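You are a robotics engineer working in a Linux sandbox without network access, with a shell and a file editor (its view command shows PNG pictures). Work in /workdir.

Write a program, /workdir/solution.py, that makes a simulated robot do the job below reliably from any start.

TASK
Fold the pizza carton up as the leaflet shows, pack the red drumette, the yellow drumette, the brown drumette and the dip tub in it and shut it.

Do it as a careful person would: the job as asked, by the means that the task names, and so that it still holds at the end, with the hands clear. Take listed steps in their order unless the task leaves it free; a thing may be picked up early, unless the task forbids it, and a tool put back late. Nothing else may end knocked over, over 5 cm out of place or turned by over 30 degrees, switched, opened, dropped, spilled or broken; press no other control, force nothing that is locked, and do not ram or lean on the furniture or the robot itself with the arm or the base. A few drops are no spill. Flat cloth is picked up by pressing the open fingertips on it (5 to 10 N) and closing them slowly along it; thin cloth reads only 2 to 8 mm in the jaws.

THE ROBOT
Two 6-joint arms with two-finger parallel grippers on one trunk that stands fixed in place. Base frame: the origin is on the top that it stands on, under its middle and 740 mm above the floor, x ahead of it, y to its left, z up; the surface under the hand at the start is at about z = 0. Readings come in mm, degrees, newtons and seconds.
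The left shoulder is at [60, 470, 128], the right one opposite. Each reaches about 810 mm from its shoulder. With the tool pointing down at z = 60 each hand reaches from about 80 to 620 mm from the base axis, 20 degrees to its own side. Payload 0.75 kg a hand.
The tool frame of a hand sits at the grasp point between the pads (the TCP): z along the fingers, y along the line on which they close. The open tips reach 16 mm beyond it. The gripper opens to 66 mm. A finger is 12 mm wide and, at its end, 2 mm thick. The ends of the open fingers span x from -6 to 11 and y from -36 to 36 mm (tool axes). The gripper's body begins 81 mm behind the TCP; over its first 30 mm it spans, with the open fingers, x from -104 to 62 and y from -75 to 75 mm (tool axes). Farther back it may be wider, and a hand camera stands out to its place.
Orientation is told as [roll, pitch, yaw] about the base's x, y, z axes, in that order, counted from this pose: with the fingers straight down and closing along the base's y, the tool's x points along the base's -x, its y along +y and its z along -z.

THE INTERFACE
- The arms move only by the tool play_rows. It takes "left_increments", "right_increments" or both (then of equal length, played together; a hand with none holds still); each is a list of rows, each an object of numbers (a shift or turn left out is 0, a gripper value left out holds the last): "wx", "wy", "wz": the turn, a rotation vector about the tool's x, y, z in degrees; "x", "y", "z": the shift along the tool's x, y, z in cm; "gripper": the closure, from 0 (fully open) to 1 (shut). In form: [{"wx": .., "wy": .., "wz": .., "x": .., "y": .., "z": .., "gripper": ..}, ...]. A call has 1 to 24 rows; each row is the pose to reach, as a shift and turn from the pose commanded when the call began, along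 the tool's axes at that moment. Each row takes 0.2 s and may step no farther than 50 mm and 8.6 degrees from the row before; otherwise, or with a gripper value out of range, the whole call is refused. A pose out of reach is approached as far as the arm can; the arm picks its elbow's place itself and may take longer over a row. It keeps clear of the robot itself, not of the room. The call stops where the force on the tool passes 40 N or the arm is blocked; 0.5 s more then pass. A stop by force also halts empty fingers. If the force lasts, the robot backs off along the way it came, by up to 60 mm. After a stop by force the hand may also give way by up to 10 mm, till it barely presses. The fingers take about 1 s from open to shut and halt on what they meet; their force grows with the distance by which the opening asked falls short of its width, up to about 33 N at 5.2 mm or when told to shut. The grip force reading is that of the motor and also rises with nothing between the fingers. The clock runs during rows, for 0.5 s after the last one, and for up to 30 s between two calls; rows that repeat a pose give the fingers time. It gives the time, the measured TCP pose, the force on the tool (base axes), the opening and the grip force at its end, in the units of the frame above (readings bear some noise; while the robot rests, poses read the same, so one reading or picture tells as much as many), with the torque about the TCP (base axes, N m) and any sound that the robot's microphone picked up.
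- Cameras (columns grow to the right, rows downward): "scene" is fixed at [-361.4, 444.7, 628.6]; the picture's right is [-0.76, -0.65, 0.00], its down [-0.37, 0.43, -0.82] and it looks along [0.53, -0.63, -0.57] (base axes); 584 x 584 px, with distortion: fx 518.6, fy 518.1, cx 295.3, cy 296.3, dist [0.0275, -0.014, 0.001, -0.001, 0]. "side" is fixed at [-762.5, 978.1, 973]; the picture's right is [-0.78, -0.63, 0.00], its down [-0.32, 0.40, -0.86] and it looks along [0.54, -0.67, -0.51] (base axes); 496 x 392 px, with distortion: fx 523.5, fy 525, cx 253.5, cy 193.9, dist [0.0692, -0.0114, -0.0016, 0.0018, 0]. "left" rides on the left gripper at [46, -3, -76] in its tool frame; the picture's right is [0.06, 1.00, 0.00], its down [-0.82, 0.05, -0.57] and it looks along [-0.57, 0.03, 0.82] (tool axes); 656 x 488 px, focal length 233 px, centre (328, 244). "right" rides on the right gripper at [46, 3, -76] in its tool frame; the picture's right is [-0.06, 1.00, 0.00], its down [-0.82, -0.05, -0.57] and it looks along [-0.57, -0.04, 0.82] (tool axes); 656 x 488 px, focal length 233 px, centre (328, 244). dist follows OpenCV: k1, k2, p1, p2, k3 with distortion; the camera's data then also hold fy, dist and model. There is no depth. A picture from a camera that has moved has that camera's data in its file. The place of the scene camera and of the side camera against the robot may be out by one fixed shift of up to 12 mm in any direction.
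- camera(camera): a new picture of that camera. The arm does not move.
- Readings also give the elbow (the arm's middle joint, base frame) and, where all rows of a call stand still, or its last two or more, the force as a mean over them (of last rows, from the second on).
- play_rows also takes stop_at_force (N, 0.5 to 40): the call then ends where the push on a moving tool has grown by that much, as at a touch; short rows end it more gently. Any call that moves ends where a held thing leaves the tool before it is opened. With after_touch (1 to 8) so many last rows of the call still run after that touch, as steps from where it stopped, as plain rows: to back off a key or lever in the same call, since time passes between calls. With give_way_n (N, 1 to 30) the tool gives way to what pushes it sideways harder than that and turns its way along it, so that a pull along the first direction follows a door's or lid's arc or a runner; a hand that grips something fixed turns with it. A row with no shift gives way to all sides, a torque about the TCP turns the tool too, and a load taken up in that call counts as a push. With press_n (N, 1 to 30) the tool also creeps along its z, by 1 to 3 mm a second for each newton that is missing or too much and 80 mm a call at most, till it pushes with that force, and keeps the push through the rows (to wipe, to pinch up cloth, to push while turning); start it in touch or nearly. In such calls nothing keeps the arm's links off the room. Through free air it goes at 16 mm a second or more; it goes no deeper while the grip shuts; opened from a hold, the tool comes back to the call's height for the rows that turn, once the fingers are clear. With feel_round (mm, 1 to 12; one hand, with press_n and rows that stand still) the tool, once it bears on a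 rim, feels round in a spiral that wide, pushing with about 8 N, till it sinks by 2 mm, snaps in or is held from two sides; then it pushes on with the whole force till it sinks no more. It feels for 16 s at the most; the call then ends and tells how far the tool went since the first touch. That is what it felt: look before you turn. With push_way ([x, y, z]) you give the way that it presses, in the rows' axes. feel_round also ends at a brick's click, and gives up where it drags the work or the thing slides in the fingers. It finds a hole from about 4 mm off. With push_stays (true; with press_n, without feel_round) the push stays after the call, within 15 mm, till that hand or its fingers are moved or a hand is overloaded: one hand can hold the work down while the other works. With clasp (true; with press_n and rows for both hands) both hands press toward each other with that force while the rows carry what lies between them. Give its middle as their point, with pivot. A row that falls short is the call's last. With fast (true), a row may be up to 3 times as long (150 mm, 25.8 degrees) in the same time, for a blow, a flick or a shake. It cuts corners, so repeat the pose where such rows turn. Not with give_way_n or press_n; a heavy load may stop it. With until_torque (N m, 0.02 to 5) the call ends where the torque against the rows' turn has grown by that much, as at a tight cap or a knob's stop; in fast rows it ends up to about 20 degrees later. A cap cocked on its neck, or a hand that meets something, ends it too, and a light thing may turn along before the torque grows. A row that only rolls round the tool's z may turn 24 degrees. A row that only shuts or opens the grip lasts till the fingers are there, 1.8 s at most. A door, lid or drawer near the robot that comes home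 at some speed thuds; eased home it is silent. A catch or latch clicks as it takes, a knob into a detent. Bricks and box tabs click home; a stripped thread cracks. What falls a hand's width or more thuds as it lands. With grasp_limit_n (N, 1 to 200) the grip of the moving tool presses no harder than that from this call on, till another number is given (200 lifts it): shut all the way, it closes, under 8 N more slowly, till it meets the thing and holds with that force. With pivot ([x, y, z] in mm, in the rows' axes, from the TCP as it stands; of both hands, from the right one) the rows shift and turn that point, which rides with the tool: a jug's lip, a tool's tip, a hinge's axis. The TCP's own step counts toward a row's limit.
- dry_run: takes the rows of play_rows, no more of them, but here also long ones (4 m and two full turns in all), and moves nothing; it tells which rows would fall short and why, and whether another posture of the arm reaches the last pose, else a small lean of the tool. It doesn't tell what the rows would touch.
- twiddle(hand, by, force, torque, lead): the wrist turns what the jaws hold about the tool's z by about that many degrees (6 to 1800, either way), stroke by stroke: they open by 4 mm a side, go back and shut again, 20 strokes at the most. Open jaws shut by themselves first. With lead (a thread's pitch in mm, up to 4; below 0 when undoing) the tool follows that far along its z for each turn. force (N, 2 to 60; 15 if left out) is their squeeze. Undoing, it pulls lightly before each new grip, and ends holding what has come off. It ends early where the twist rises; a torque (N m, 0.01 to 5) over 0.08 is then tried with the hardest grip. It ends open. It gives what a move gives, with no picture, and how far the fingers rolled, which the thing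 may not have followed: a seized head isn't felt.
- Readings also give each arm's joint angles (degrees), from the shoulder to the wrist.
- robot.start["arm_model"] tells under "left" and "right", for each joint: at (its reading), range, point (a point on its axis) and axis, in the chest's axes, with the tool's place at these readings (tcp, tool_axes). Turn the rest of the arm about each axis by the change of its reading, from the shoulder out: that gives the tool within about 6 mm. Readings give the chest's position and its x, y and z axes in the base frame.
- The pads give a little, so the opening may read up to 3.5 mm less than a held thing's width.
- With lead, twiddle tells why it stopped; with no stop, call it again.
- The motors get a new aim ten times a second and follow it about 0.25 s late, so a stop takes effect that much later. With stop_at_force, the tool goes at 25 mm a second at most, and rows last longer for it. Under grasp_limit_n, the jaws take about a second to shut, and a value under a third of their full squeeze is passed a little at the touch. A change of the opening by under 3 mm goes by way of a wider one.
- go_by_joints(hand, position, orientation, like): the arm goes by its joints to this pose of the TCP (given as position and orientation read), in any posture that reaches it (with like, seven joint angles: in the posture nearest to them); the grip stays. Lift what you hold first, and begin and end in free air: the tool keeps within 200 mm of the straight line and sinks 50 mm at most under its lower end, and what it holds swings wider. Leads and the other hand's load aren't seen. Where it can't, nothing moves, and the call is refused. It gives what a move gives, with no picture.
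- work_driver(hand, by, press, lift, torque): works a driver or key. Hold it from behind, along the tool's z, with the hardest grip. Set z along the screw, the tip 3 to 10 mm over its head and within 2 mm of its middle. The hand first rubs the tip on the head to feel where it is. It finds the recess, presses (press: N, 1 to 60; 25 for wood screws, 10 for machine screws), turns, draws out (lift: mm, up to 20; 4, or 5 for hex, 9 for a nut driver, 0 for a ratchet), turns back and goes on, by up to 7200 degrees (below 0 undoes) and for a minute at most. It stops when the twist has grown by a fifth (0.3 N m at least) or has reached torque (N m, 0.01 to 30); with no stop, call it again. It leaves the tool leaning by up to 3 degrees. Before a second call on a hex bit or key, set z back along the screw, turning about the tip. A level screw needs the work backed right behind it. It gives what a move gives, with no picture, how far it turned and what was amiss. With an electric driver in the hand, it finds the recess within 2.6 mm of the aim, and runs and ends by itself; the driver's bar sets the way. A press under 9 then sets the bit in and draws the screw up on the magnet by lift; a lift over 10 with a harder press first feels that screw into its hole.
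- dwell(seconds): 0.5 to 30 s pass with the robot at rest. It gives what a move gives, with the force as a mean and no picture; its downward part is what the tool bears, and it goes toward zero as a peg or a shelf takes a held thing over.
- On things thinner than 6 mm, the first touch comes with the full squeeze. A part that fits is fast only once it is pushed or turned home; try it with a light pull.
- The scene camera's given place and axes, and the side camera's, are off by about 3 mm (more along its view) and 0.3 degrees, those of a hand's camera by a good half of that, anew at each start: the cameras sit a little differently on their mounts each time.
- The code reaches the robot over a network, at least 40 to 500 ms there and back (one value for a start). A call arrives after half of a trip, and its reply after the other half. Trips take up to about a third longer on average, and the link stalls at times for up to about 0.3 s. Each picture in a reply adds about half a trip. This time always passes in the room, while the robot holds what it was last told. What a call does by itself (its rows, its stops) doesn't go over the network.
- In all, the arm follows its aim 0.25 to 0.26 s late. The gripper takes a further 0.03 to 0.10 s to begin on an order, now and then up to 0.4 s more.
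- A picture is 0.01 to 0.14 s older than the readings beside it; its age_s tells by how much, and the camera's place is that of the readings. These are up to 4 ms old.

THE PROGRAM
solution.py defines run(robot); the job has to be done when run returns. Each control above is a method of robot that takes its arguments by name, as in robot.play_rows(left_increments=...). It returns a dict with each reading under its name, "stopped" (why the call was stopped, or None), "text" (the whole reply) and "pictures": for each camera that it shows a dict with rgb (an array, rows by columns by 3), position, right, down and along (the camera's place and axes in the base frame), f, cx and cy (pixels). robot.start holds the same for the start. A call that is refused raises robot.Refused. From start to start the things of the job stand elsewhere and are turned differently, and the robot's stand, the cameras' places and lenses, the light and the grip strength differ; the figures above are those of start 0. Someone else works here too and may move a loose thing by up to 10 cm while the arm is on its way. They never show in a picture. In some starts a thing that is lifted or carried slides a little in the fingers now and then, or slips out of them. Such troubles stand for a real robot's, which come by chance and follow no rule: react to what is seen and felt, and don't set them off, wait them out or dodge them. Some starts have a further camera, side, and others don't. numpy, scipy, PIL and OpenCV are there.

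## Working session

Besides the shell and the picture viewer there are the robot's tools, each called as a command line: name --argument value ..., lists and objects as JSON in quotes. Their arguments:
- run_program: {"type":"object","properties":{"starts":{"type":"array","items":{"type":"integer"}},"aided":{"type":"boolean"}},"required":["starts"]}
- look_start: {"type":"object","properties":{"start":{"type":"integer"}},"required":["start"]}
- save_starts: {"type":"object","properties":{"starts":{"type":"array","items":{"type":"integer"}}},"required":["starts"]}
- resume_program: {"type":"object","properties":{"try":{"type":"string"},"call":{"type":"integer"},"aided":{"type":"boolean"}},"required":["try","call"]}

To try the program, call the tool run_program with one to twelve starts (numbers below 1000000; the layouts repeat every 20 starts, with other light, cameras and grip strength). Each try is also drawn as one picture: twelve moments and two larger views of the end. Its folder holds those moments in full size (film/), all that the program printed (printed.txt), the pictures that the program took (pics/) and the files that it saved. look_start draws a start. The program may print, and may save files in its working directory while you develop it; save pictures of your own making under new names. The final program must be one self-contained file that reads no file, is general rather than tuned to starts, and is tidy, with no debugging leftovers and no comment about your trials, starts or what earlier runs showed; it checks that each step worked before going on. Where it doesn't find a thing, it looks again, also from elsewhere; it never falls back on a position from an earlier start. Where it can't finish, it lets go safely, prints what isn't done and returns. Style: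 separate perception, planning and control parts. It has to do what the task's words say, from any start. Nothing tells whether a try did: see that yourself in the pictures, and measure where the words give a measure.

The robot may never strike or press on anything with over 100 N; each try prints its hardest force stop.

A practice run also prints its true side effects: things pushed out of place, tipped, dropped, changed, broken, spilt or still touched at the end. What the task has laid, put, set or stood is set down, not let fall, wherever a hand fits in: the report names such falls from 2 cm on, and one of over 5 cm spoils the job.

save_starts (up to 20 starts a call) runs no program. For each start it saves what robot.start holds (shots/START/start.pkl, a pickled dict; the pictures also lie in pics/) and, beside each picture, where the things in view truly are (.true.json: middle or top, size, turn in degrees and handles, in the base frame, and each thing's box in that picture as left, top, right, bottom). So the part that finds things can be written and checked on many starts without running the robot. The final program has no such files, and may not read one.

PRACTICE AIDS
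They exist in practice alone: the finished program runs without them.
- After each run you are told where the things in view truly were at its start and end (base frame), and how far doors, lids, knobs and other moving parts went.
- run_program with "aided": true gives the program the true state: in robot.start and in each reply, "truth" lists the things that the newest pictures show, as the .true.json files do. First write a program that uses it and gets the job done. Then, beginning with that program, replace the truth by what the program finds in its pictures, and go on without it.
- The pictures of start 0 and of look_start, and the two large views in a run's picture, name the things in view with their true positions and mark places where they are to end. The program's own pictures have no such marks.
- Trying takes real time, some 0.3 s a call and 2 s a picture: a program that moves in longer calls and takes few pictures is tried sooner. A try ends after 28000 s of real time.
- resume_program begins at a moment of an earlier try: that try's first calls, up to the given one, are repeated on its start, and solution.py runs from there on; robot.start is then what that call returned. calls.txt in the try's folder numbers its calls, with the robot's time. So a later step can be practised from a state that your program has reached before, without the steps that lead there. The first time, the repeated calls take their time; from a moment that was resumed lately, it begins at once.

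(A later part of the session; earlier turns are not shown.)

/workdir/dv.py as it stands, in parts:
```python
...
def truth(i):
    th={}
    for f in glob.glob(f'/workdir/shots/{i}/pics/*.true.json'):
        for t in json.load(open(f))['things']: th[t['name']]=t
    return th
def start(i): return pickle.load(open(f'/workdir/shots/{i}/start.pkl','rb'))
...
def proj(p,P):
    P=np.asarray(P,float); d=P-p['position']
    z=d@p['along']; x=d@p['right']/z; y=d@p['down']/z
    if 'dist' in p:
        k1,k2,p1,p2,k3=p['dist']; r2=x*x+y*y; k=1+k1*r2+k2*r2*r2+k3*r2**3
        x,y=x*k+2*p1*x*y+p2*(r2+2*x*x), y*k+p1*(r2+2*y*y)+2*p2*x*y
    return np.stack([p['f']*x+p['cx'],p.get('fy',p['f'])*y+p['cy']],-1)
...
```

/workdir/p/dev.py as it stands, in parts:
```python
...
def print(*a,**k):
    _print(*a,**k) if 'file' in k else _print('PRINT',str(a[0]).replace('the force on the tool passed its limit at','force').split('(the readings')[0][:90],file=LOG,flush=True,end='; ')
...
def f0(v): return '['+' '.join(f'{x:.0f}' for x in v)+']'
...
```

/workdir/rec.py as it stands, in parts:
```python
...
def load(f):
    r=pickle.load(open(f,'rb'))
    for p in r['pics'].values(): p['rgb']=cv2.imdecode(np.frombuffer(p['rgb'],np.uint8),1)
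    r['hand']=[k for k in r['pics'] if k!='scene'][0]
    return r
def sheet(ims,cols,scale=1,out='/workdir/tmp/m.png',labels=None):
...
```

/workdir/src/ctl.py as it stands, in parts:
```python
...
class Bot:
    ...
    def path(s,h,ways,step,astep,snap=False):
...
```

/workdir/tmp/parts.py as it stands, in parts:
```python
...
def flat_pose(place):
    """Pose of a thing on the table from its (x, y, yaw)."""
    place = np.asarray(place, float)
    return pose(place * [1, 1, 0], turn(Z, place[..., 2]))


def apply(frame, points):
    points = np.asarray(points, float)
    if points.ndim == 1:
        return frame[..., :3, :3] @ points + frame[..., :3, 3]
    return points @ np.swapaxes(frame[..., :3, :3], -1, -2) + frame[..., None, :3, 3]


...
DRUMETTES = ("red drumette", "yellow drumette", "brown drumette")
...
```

```bash
cd /workdir; cat p/dev.py exp/h.py exp/full.py mk2.sh track.py
```

```text
# ---------------------------------------------------------------- dev
LOG=open('log.txt','w')
def log(*a): print(*a,file=LOG,flush=True,end='; ')
_print=print
def print(*a,**k):
    _print(*a,**k) if 'file' in k else _print('PRINT',str(a[0]).replace('the force on the tool passed its limit at','force').split('(the readings')[0][:90],file=LOG,flush=True,end='; ')
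def f1(v): return '['+' '.join(f'{x:.1f}' for x in v)+']'
def f0(v): return '['+' '.join(f'{x:.0f}' for x in v)+']'
SHORT={'left side':'LS','right side':'RS','left front ear':'LFE','right front ear':'RFE','left back ear':'LBE','right back ear':'RBE','front wall':'FW','wall top':'WT','inner wall':'IW','back wall':'BW','lid':'LID','flap':'FL','left wing':'LW','right wing':'RW'}
LONG={v:k for k,v in SHORT.items()}
TRUE={k:'pizza carton '+{'flap':'lid flap','left wing':'left lid wing','right wing':'right lid wing'}.get(k,k) for k in SHORT}
class Spy:
    """robot wrapper that keeps the newest truth and counts calls"""
    def __init__(s,robot,n=0):
        s.r=robot; s.start=robot.start; s.Refused=robot.Refused; s.th={}; s.n=n; s.keep(robot.start)
    def keep(s,r):
        s.now={t['name']:t for t in r.get('truth') or []}; s.th.update(s.now); return r
    def __getattr__(s,k):
        def call(**a):
            r=getattr(s.r,k)(**a); s.n+=1
            extra={k:str(v)[:110] for k,v in r.items() if k not in('text','truth','pictures','time_s') and not k.startswith(('left_','right_','chest','left joints','right joints','stops so','stopped in')) and v}
            extra.pop('stopped',0)
            if extra: log('!',s.n,*extra.values())
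            return s.keep(r)
        return call
    def angles(s): return {k:s.th[v]['now'] for k,v in TRUE.items() if v in s.th}
    def place(s):
        t=s.th['pizza carton']; p=np.array([*t['centre'][:2],t['yaw']],float)
        A=[];B=[]
        for k,v in TRUE.items():
            if v in s.now and PANELS[k]['parent']=='bottom': A.append(PANELS[k]['crease'][:2,3]); B.append(s.now[v]['pivot'][:2])
        if len(A)==4:
            A=np.array(A);B=np.array(B,float); a=A-A.mean(0); b=B-B.mean(0)
            y=atan2((a[:,0]*b[:,1]-a[:,1]*b[:,0]).sum(),(a*b).sum()); p[2]+=np.clip(wrap(y-p[2]),-.5,.5); p[:2]+=np.clip(B.mean(0)-p[:2],-.5,.5)
        return p
    def tr(s):
        t=s.now.get('pizza carton'); o=''
        if t: o+=f"C{f0(t['centre'])} y{t['yaw']%360:.0f} "+(f"t{t['tilt']} " if t['tilt'] else '')
        return o+' '.join(f"{SHORT[k]}{s.now[v]['now']:.0f}" for k,v in TRUE.items() if v in s.now and abs(s.now[v]['now'])>1.5)
import pickle,base64
class Dev:
    def __init__(s,robot,state=None):
        s.robot=Spy(robot)
        if state is None:
            s.est=Estimate(robot.start); s.arms=Arms(s.robot,s.est); s.est.x[24:]=s.robot.place(); s.est.cov[24:,24:]=np.diag([.2,.2,.05])
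        else:
            n,e,arm,reply,th,s.job=pickle.loads(base64.b64decode(state)); s.robot.n=n; s.robot.th={**th,**s.robot.th}
            s.est=Estimate.__new__(Estimate); s.est.__dict__=e; s.arms=Arms.__new__(Arms); s.arms.robot=s.robot; s.arms.estimate=s.est; s.arms.reply=reply; s.arms.arm={}
            for h in HANDS: s.arms.arm[h]=Arm.__new__(Arm); s.arms.arm[h].__dict__=arm[h]
    def mark(s,name,quiet=False):
        reply={k:v for k,v in s.arms.reply.items() if k not in('pictures','truth','text')}
        open(f'state_{name}.txt','w').write(base64.b64encode(pickle.dumps((s.robot.n,s.est.__dict__,{h:a.__dict__ for h,a in s.arms.arm.items()},reply,s.robot.th,([x.name for x in s.w.done],s.w.dish_home,s.w.parked,s.arms.clicks)))).decode()); quiet or log('MARK',name,s.robot.n)
    def restore(s):
        names,s.w.dish_home,s.w.parked,s.arms.clicks=s.job; st={x.name:x for g in s.w.planner.groups for x in g}; s.w.done=[st[n] for n in names]
    def cam(s,c='scene'): return s.robot.camera(camera=c)['pictures'][c]
    def look(s,h):
        pic=s.cam(h); e=s.est; q=joints_for(h,read_camera(pic)@inv(e.mount[h])); f=lambda x: inv(e.camera(h,q,x))@flat_pose(x[24:])
        T=f(e.x); about=inv(e.mount[h])[:3,3]
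        def diff(T2): D=T2@inv(T); return np.r_[apply(D,about)-about,rotvec(D[:3,:3])]
        H=np.stack([diff(f(e.x+0.01*v))/0.01 for v in np.eye(27)],1)
        T2,qual,n,info=OLD['align'](OLD['View'](pic),T,np.sqrt(np.diag(H@e.cov@H.T))+[1,1,1,.4,.4,.4],about)
        if T2 is None or qual<.3: log('look failed',qual); return
        e.update(H,diff(T2),info['cov']+np.diag([.4,.4,.4,.15,.15,.15])**2); log(f'look{h[0]} q{qual:.2f} n{n:.0f}')
    def state(s,h):
        Ci=inv(s.est.carton); T=s.arms.tool(h); G=s.arms.goal(h); rd=lambda k:s.arms.reading(h,k)
        return f"{h[0].upper()}{f0(apply(Ci@T,FINGERTIP))} e{f0(Ci[:3,:3]@(T[:3,3]-G[:3,3]))} F{f0(Ci[:3,:3]@rd('wrist_force'))} o{rd('opening')} g{rd('gripper_force'):.0f}"
class TrueEyes:
    """truth instead of sight; takes the same pictures and records them"""
    def __init__(s,d,room): s.d=d; s.room=room; s.last=[]; s.set={}; s.held=None; s.exp=None; s.nrec=0
    def furnish(s):
        for n,k in(('leaflet','leaflet'),('oblong dish','dish'),(TUB,TUB)):
            t=s.d.robot.th.get(n)
            if not t: continue
            pl=(*t['centre'][:2],t['yaw'] if n!=TUB else 0,s.held==n or n==TUB and t['foot_top_z'][0]>1)
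            if k in s.set and norm(np.subtract(pl,s.set[k]))<2 and pl[3]==s.set[k][3]: continue
            s.set[k]=pl
            s.room.set(k,*([] if pl[3] else [easel(pl[:3],t['size']) if k=='leaflet' else block(pl,(125,200,34)) if k=='dish' else post(pl,27,34)]))
    def record(s,cams,what):
        d=s.d; pics={}; now={}
        for c in cams: p=d.cam(c); now.update(d.robot.now); pics[c]={**p,'rgb':cv2.imencode('.png',p['rgb'])[1].tobytes()}
        d.robot.now=now
        pickle.dump(dict(n=d.robot.n,what=what,pics=pics,x=d.est.x.copy(),cov=d.est.cov.copy(),mount=d.est.mount,before=dict(d.est.angles),exp=s.exp,place=d.robot.place(),angles=d.robot.angles(),live=list(now),
            things={n:t for n,t in d.robot.th.items() if 'carton' not in n},q={h:d.arms.joints(h) for h in HANDS},opening={h:d.arms.reading(h,'opening') for h in HANDS}),open(f'rec_{d.robot.n:04d}.pkl','wb')); s.exp=None
    def check(s,hand):
        d=s.d; s.record((hand,'scene'),'check'); d.est.x[24:]=d.robot.place(); d.est.x[26]%=360; d.est.angles.update(d.robot.angles()); s.furnish()
        t=d.robot.tr().replace(' -','_-').split(); ch=[x for x in t if x not in s.last]; key=lambda x:x.rstrip('-0123456789') if x[0]!='C' else 'C'
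        ch=[x for x in ch if x[0] not in 'Cy' and not x.endswith(']') and not any(key(y)==key(x) and abs(float(y[len(key(y)):] or 0)-float(x[len(key(x)):] or 0))<7 for y in s.last)]
        if ch: log(d.robot.n,*ch)
        s.last=t+[x for x in s.last if not any(key(y)==key(x) for y in t)]; d.mark(d.robot.n,True)
    @property
    def things(s): return {('dish' if 'dish' in n else n):pose([*t['centre'][:2],t['foot_top_z'][0]],turn(Z,t['yaw'] if n!=TUB else 0)) for n,t in s.d.robot.th.items() if n in BERTHS or 'dish' in n}
    def taken(s,name): s.held=name; s.furnish()
    def spot(s,name,hand):
        s.held=None; s.record((hand,'scene'),name); t=s.d.robot.th['oblong dish' if name=='dish' else name]; s.furnish(); log(s.d.robot.n,name[:3],f0(t['centre']),t['yaw'],t['tilt'] or '')
    def expect(s,place,mm,deg,angles={}): s.exp=(place,mm,deg,{**(s.exp[3] if s.exp else {}),**angles})
def short(n): return ''.join(x[0] for x in n.split()).upper() if ' ' in n else n
def worker(d):
    room=Room(); w=Job(d.arms,TrueEyes(d,room),room); w.eyes.furnish(); d.w=w
    plan0=Planner.plan; said=[None]
    def plan(*a):
        p=plan0(*a)
        t='none' if p is None else f">{f0(p.way[-1])}" if len(p.way)>1 else f"{p.option.hand[0]}{str(p.option.how if not isinstance(p.option.how,tuple) else [x for x in p.option.how if np.isscalar(x)]).replace(' ','')} {short(p.helper.how) if p.helper and isinstance(p.helper.how,str) else ''}"
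        if t!=said[0]: log('plan',t,f'{p.ease:.2f}' if p and p.ease<.7 else '')
        said[0]=t; return p
    Planner.plan=plan
    return w
def calibrate(d,w):
    for h in HANDS[::-1]:
        for yaw0 in (0,-70,70):
            opts=[leaning_home(h,[(x,y,110)],yaw0+dy,lean,cost=abs(dy)+abs(y)/8) for x in(-60,0,60,-120) for y in(60,0,-60,-120,-180,-240,-300) for dy in(0,-25,25) for lean in(0,20,35)]
            C=d.est.carton; best=None
            for o in opts:
                T=o.tools(C); e=w.room.ease(h,T[None])[0]
                if e<.7: continue
                cam=inv(T[0]@d.est.mount[h]); P=apply(cam@C,carton_points({})); n=((P[:,2]>0)&(np.abs(P[:,0])<1.3*P[:,2])&(P[:,1]<.15*P[:,2])&(P[:,1]>-P[:,2]))@(200/np.maximum(norm(P,axis=1),200))**2
                if best is None or n-o.cost/4>best[0]: best=n-o.cost/4,T[0]
            if best: w.reach(h,best[1]); d.look(h)
        w.park(h)
def trace_all(d,test=lambda paths:True,only=None):
    mv=d.arms.move
    def move(paths,**k):
        r=mv(paths,**k)
        if test(paths):
            t=d.robot.tr()
            if only: t=' '.join(x for x in t.replace(' -','_-').split() if x.startswith(only))
            log(d.robot.n,' '.join(d.state(h)+f' p{d.arms.arm[h].push:.0f}' for h in paths),'|',t)
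        return r
    d.arms.move=move
def low(d): return lambda paths: any(apply(d.arms.tool(h),FINGERTIP)[2]<45 for h in paths)
def fine(d,w,keep,n=2,least=3,cam='scene'):
    mv=w.move
    def move(h,steps,**k):
        if len(steps)<least: return mv(h,steps,**k)
        for i in range(0,len(steps),n):
            mv(h,steps[i:i+n],**k)
            if cam: d.cam(cam)
            log(d.robot.n,d.state(h),'|',*[x for x in d.robot.tr().replace(' -','_-').split() if x.startswith(keep)])
    w.move=move
import traceback,time
def run(robot):
    t0=time.time(); d=Dev(robot,STATE)
    if 'side' in robot.start['pictures']: d.cam('side')
    w=worker(d)
    try:
        if STATE: d.restore()
        else: calibrate(d,w); w.eyes.check('right'); w.make_room()
        w.run()
    except Trouble as t: log('END',t)
    except Exception: log(traceback.format_exc()[-900:])
    log('done',[short(x.name) for x in w.done][-1:],d.robot.n,f'{time.time()-t0:.0f}s cpu {time.process_time():.0f}')
#!/bin/bash
# mk2.sh exp.py [statefile]
cd /workdir
{ cat p/[a-z]_*.py p/dev.py; echo "def _old():"; cat src/vis0.py src/vis1.py | sed 's/^/    /'; echo "    return locals()"; echo "OLD=_old()"; cat exp/h.py
if [ -n "$2" ]; then echo "STATE='$(cat $2)'"; else echo "STATE=None"; fi; cat $1; } > solution.py; python3 -m py_compile solution.py
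# tracks through recorded runs as the program would; a check that goes wrong is reset to the truth
import sys,time; from t1 import *
from multiprocessing import Pool
RUNS=['083_start4','083_start7','084_start6','084_start9','084_start13','084_start15','084_start19']
SH=lambda n:''.join(x[0] for x in n.split()).upper() if ' ' in n else n[:3]
CAL=pickle.load(open('tmp/calib.pkl','rb'))
def step(e,r,rng,last):
    moved={}
    if r['exp']:
        pl,mm,deg,moved=r['exp']; d=np.array(pl)-last['place']; d[2]=wrap(d[2]); e.x[e.PLACE]+=d; e.doubt(e.PLACE,[mm,mm,deg])
        for k,a in moved.items(): e.x[e.slot(k)]=a; e.doubt(e.slot(k),8)
    e.doubt(e.PLACE,[1.5,1.5,.5]); A=e.angles(); locked=A['wall top']+A['inner wall']>165; e.doubt(e.ANGLES,[.3 if A[c]<4 or locked and (c in FRONT or 'front ear' in c or 'side' in c) else 1 if c in FRONT[1:] else 2.5 for c in e.CREASES])
    if locked:
        for c in(*FRONT,'left front ear','right front ear'): e.x[e.slot(c)]=90; e.cov[e.slot(c),:]=e.cov[:,e.slot(c)]=0; e.doubt(e.slot(c),1.5)
    h=12*HANDS.index(r['hand']); e.doubt(slice(h,h+6),.06); e.doubt(slice(h+9,h+12),.2)
    vs=[View(c,p,e) for c,p in r['pics'].items()]
    return vs,fit_carton(vs,e,moved,rng),moved
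def one(run):
    rng=np.random.default_rng(0); e=None; out=[]; t0=time.time(); last=None
    for k,f in enumerate(recs(run)[:LIM]):
        r=load(f)
        if e is None: e=estimate(r); e.cov[:24,:24]=r['cov'][:24,:24]*2; e.doubt(e.PLACE,[2,2,.5]); last=r
        prior=(e.x.copy(),e.cov.copy()); vs,(x,cov,s),moved=step(e,r,rng,last); pri=(e.x.copy(),e.cov.copy()); e.x,e.cov=x,cov; last=r
        T=x.copy(); T[e.PLACE]=r['place']; T[e.ANGLES]=[r['angles'].get(c,0) for c in e.CREASES]; err=x-T; err[32]=wrap(err[32]); err[33:]*=['pizza carton '+{'flap':'lid flap','left wing':'left lid wing','right wing':'right lid wing'}.get(c,c) in r['live'] for c in e.CREASES]; a,b=e.slot('wall top'),e.slot('inner wall'); err[a]+=err[b]; err[b]=0
        rel=np.zeros(3)
        if f in CAL:
            q=r['q'][r['hand']]; tip=lambda x: apply(inv(flat_pose(x[30:33]))@e.tool(r['hand'],q,x),FINGERTIP+60*Z); rel=tip(x)-tip(CAL[f])
        sd=np.sqrt(np.diag(cov)); out.append(dict(f=f,n=r['n'],hand=r['hand'],what=r['what'],err=err,sd=sd,s=s,x=x.copy(),T=T,prior=pri,moved=moved,rel=rel,sup=support(vs,x)))
        if norm(err[30:32])>14 or abs(err[32])>4: e.x[e.PLACE]=T[e.PLACE]
        bad=np.abs(err[33:])>9; e.x[33:][bad]=T[33:][bad]
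    return run,out,(time.time()-t0)/len(out)
def report(res,detail=True):
    for run,out,t in res:
        E=np.array([o['err'] for o in out]); R=np.array([o['rel'] for o in out]); A=np.abs(E[:,33:]).max(1)
        print(run,len(out),f'{t:.1f}s place',f1(np.percentile(norm(E[:,30:32],axis=1),[50,90,100])),'yaw',f1(np.percentile(np.abs(wrap(E[:,32])),[50,90,100])),'rel',f1(np.percentile(norm(R,axis=1),[50,90,100])),'ang',f1(np.percentile(A,[50,90,100])),'score',f0(np.percentile([o['s'] for o in out],[0,10,50])))
        if detail: print('    ',' | '.join(f"{o['n']}{o['hand'][0]} s{o['s']:.0f}"+(f" rel{norm(o['rel']):.0f}" if norm(o['rel'])>4 else '')+''.join(f" {SH(c)}{'*' if c in o['moved'] else ''}{o['T'][33+i]:.0f}>{o['x'][33+i]:.0f}~{o['sd'][33+i]:.0f}" for i,c in enumerate(Estimate.CREASES) if abs(o['err'][33+i])>9) for o in out if np.abs(o['err'][33:]).max()>9 or norm(o['rel'])>4))
if __name__=='__main__':
    LIM=int(sys.argv[1]); runs=[RUNS[int(i)] for i in sys.argv[2:]] or RUNS
    with Pool(2) as p: res=p.map(one,runs,1)
    pickle.dump(res,open('tmp/track.pkl','wb')); report(res)
```

```bash
cd /workdir; cat t7.py t1.py rec.py dv.py off.py ov.py tmp/fake.py; python3 -c "
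import json
for t in json.load(open('shots/0/pics/000_scene.true.json')) if 0 else []: print(t)
"; ls shots/0 shots/0/pics
```

```text
from rec import *; from off import *
import dv,time,sys
from multiprocessing import Pool
def one(i):
    s=dv.start(i); th=dv.truth(i); e=Estimate(s); vs={c:View(c,p,e) for c,p in s['pictures'].items()}; o=f'{i:2}'; t0=time.time()
    t=th['pizza carton']; T=np.array([*t['centre'][:2],t['yaw']]); P=blank_places(vs['scene'],12); d=P-T; d[:,2]=wrap(d[:,2]); k=np.nonzero((norm(d[:,:2],axis=1)<30)&(np.abs(d[:,2])<7))[0]
    o+=f' blank#{k[:1]}{f0(d[k[0]]) if len(k) else ""} {time.time()-t0:.1f}s'
    V=[v for c,v in vs.items() if c!='side' or SIDE]
    for n in ('leaflet','dish',TUB,*DRUMETTES):
        t0=time.time(); t=th.get('oblong dish' if n=='dish' else n); g=guessed_places(V,n)
        if not len(g): o+=f' {n[:3]} none'; continue
        F,sh,ar=fit_thing(V,n,g,4 if n in DRUMETTES else 0)
        if not t: o+=f' {n[:3]} at{f0(place_of(F))}'; continue
        d=place_of(F)-[*t['centre'][:2],t['yaw']]; d[2]=wrap(2*d[2])/2 if n=='dish' else 0 if n==TUB else wrap(d[2]); o+=f" {n[:3]}{f0(d)}{sh:.2f}"+(f' {time.time()-t0:.0f}s' if n=='leaflet' else '')
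    return o
if __name__=='__main__':
    SIDE=int(sys.argv[1])
    with Pool(2) as p: print('\n'.join(p.map(one,range(20),1)))
from rec import *; from off import *
import dv
def estimate(r):
    e=Estimate.__new__(Estimate); e.mount=r['mount']; sp=np.array(e.ARM_SPREAD*2+e.SCENE_SPREAD+[0]*3+[.3]*14); e.x=np.zeros(47); e.cov=np.diag(sp**2)
    e.x[:24]=r['x'][:24]; e.x[e.PLACE]=r['place']
    for k,v in r['angles'].items(): e.x[e.slot(k)]=v
    return e
if __name__=='__main__':
  ims=[]
  for r in [load(recs(a)[b]) for a,b in(('083_start4',30),('084_start6',40),('084_start9',60),('083_start7',20),('084_start15',100),('084_start13',30),('084_start19',70),('083_start4',84))]:
    e=estimate(r)
    for c in (r['hand'],'scene'):
        v=View(c,r['pics'][c],e); im=r['pics'][c]['rgb'].astype(float)*1.3
        im[v.robot]=im[v.robot]*.5+[0,0,120]; m=~v.robot&~v.brown; im[m]=im[m]*.5+[0,110,0]; ims.append(im[:500])
  sheet(ims,4,.55)
import pickle,glob,numpy as np,cv2
def recs(run): return sorted(glob.glob(f'/workdir/runs/{run}/rec_*.pkl'))
def load(f):
    r=pickle.load(open(f,'rb'))
    for p in r['pics'].values(): p['rgb']=cv2.imdecode(np.frombuffer(p['rgb'],np.uint8),1)
    r['hand']=[k for k in r['pics'] if k!='scene'][0]
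    return r
def sheet(ims,cols,scale=1,out='/workdir/tmp/m.png',labels=None):
    ims=[cv2.resize(np.clip(i,0,255).astype(np.uint8),None,fx=scale,fy=scale,interpolation=cv2.INTER_AREA if scale<1 else cv2.INTER_CUBIC) for i in ims]
    h=max(i.shape[0] for i in ims); w=max(i.shape[1] for i in ims); rows=(len(ims)+cols-1)//cols
    W=np.zeros((rows*h,cols*w,3),np.uint8)
    for k,i in enumerate(ims):
        if i.ndim==2: i=np.dstack([i]*3)
        i=np.ascontiguousarray(i)
        if labels: cv2.putText(i,str(labels[k]),(3,13),0,.45,(255,255,0),1)
        W[k//cols*h:k//cols*h+i.shape[0],k%cols*w:k%cols*w+i.shape[1]]=i
    cv2.imwrite(out,W[:,:,::-1])
import json,pickle,glob,numpy as np,cv2
def truth(i):
    th={}
    for f in glob.glob(f'/workdir/shots/{i}/pics/*.true.json'):
        for t in json.load(open(f))['things']: th[t['name']]=t
    return th
def start(i): return pickle.load(open(f'/workdir/shots/{i}/start.pkl','rb'))
def loadpic(f):
    p=json.load(open(f[:-4]+'.json')); p={k:(np.array(v) if isinstance(v,list) else v) for k,v in p.items()}
    p['rgb']=cv2.imread(f)[:,:,::-1].copy(); return p
def proj(p,P):
    P=np.asarray(P,float); d=P-p['position']
    z=d@p['along']; x=d@p['right']/z; y=d@p['down']/z
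    if 'dist' in p:
        k1,k2,p1,p2,k3=p['dist']; r2=x*x+y*y; k=1+k1*r2+k2*r2*r2+k3*r2**3
        x,y=x*k+2*p1*x*y+p2*(r2+2*x*x), y*k+p1*(r2+2*y*y)+2*p2*x*y
    return np.stack([p['f']*x+p['cx'],p.get('fy',p['f'])*y+p['cy']],-1)
def rect(p,c,yaw,xr,yr,s,z=3):
    xs=np.arange(xr[0],xr[1],1/s); ys=np.arange(yr[1],yr[0],-1/s)
    X,Y=np.meshgrid(xs,ys); a=np.radians(yaw)
    P=np.stack([c[0]+X*np.cos(a)-Y*np.sin(a),c[1]+X*np.sin(a)+Y*np.cos(a),0*X+z],-1)
    uv=proj(p,P).astype(np.float32)
    return cv2.remap(p['rgb'],uv[...,0],uv[...,1],cv2.INTER_CUBIC)
def save(f,im): cv2.imwrite(f,np.ascontiguousarray(im[:,:,::-1]))
import json,pickle,numpy as np,glob
def _load():
    src=''.join(open(f).read() for f in sorted(glob.glob('/workdir/p/[a-z]_*.py')))
    open('/workdir/tmp/parts.py','w').write(src)
    g={}; exec(compile(src,'/workdir/tmp/parts.py','exec'),g); return g
G=_load(); globals().update({k:v for k,v in G.items() if not k.startswith('__')})
f0=lambda v:'['+' '.join(f'{x:.0f}' for x in v)+']'
f1=lambda v:'['+' '.join(f'{x:.1f}' for x in v)+']'
from t1 import *
def overlay(v,x,s=2,col=None,gain=1.3):
    L=Lines(v,x[None]); im=cv2.resize(np.clip(v.picture['rgb']*gain,0,255).astype(np.uint8),None,fx=s,fy=s,interpolation=cv2.INTER_CUBIC)
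    for i in range(len(L.mark)):
        c=[(0,200,0),(0,200,0),(0,200,0),(255,0,0),(255,0,0),(0,0,255),(0,0,255),(0,0,255)][(LOOKS==L.looks[i]).all(1).argmax()]
        if col is not None: c=col(L,i)
        for t in(-.5,.5): cv2.circle(im,tuple(np.rint(((L.centre[i]+t*L.half[i]+.5)*s-.5)*8).astype(int)),10,c,-1,cv2.LINE_AA,3)
    if v.name=='scene' and len(L.mark):
        m=(L.centre.min(0)+L.centre.max(0))/2*s; im=cv2.getRectSubPix(im,(int(330*s),int(244*s)),tuple(map(float,m)))
    else: im=im[:int(300*s)]
    return im
if __name__=='__main__':
    print(len(MARK_KIND),np.bincount(MARK_KIND)); ims=[]
    for r in [load(recs(a)[b]) for a,b in(('083_start4',30),('083_start4',52),('083_start4',74))]:
        e=estimate(r)
        ims+=[overlay(View(r['hand'],r['pics'][r['hand']],e),e.x,1.3),overlay(View('scene',r['pics']['scene'],e),e.x,1.7)]
    sheet(ims,2)
# dry run against a robot that does nothing: catches coding slips up to the first touch
import sys,runpy,os; sys.path.insert(0,'/workdir'); import dv
i=int(sys.argv[1]); st=dv.start(i); st['truth']=list(dv.truth(i).values())
class R:
    start=st; Refused=RuntimeError; n=0
    def __getattr__(s,k):
        def f(**a):
            R.n+=1
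            if R.n>int(sys.argv[2]): raise RuntimeError('enough')
            return {**st,'stopped':None}
        return f
os.makedirs('/workdir/tmp/fk',exist_ok=True); os.chdir('/workdir/tmp/fk'); runpy.run_path('/workdir/solution.py')['run'](R()); print(open('log.txt').read()[-1500:])
shots/0:
pics
start.pkl

shots/0/pics:
000_left.json
000_left.png
000_left.true.json
000_right.json
000_right.png
000_right.true.json
000_scene.json
000_scene.png
000_scene.true.json
000_side.json
000_side.png
000_side.true.json
```

```bash
cd /workdir; python3 -c "
from rec import *; from off import *; import dv
for i in range(20):
    th=dv.truth(i); print(i,'side' in dv.start(i)['pictures'],' '.join(n[:4]+f0([*t['centre'][:2],t['yaw']%360]) for n,t in th.items() if n in('leaflet','oblong dish','dip tub','pizza carton')), [n for n in th if 'carton' not in n and n not in ('leaflet','oblong dish','dip tub',*DRUMETTES)])
print(dv.truth(0)['leaflet'])
ims=[dv.start(i)['pictures']['scene']['rgb'] for i in (0,1,4,8,9,17)]
sheet(ims,3,.8,labels=(0,1,4,8,9,17))
"
```

```text
0 True pizz[32 -186 175] dip [302 -92 98] leaf[476 -276 267] oblo[281 149 34] []
1 True pizz[56 -229 198] dip [139 93 221] leaf[477 -301 281] oblo[372 125 28] []
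2 True pizz[94 -239 198] dip [238 18 305] leaf[452 -141 267] oblo[247 331 333] []
3 True pizz[135 -239 179] dip [333 -114 242] oblo[231 108 105] leaf[551 -169 250] []
4 True pizz[124 -210 151] dip [271 67 92] leaf[491 -135 257] oblo[95 175 343] []
5 True pizz[79 -215 145] dip [315 -160 275] oblo[306 113 130] leaf[494 -266 268] []
6 True pizz[9 -194 164] dip [301 50 42] leaf[371 -299 283] oblo[163 180 99] []
7 True pizz[30 -199 176] dip [280 -161 338] oblo[284 152 76] leaf[515 -167 268] []
8 True pizz[41 -270 177] dip [332 21 342] oblo[160 87 7] leaf[423 -346 269] []
9 True pizz[29 -210 177] dip [224 33 259] oblo[405 -73 274] leaf[424 -451 260] []
10 True pizz[72 -200 150] dip [361 -101 12] oblo[309 121 356] leaf[547 -188 269] []
11 True pizz[43 -172 177] dip [275 -108 329] oblo[335 59 125] leaf[508 -286 276] []
12 True pizz[93 -258 160] dip [339 -183 67] oblo[276 166 355] leaf[505 -333 273] []
13 True pizz[61 -238 183] dip [142 21 256] oblo[336 20 22] leaf[413 -375 272] []
14 True pizz[33 -179 206] dip [356 -218 210] leaf[541 -208 274] []
15 True pizz[120 -146 179] dip [334 -21 69] oblo[301 210 243] leaf[372 -322 270] []
16 True pizz[82 -183 190] dip [286 -81 229] leaf[515 -137 272] oblo[92 157 111] []
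17 True pizz[142 -191 201] dip [354 -98 277] leaf[525 -262 261] oblo[310 131 0] []
18 True pizz[-1 -258 175] dip [375 -7 20] leaf[332 -347 273] oblo[299 224 247] []
19 True pizz[110 -187 155] dip [372 60 156] leaf[395 -232 269] oblo[99 177 51] []
{'name': 'leaflet', 'centre': [476.0, -276.0, 133.0], 'size': [420.0, 193.0, 265.0], 'yaw': -93.0, 'tilt': 0, 'foot_top_z': [0.0, 265.0], 'box': [0, 152, 228, 372]}
```

View /workdir/tmp/m.png

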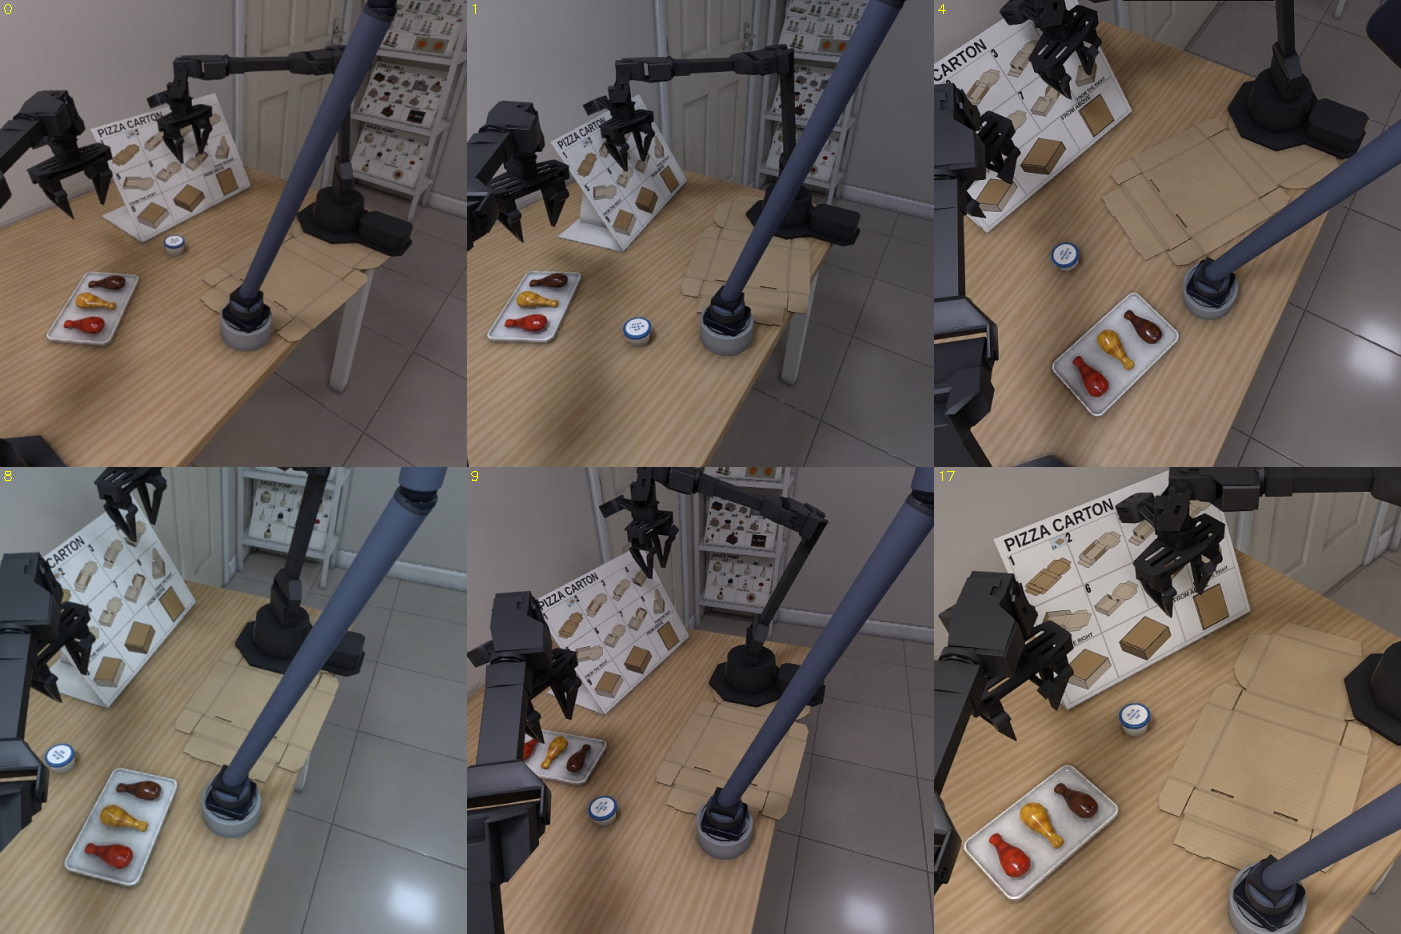

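```bash
cd /workdir; cat > tmp/lf.py <<'E'
import sys; sys.path.insert(0,'/workdir')
from rec import *; from off import *; import dv
ims=[]
for i,c in((0,'scene'),(1,'scene'),(1,'side'),(17,'scene'),(14,'scene'),(14,'side')):
    s=dv.start(i); t=dv.truth(i)['leaflet']; F=flat_pose([*t['centre'][:2],t['yaw']]); p=s['pictures'][c]; im=cv2.resize(p['rgb'],None,fx=1,fy=1)
    for P,col in(([(-210,-96,0),(210,-96,0),(210,96,0),(-210,96,0)],(255,0,0)),([(-210,-96,0),(210,-96,0),(210,40,265),(-210,40,265)],(0,0,255))):
        cv2.polylines(im,[np.rint(dv.proj(p,apply(F,P))).astype(np.int32)],True,col,1)
    ims.append(im[:450])
sheet(ims,3,.9)
E
python3 tmp/lf.py
```

```text
(no output)
```

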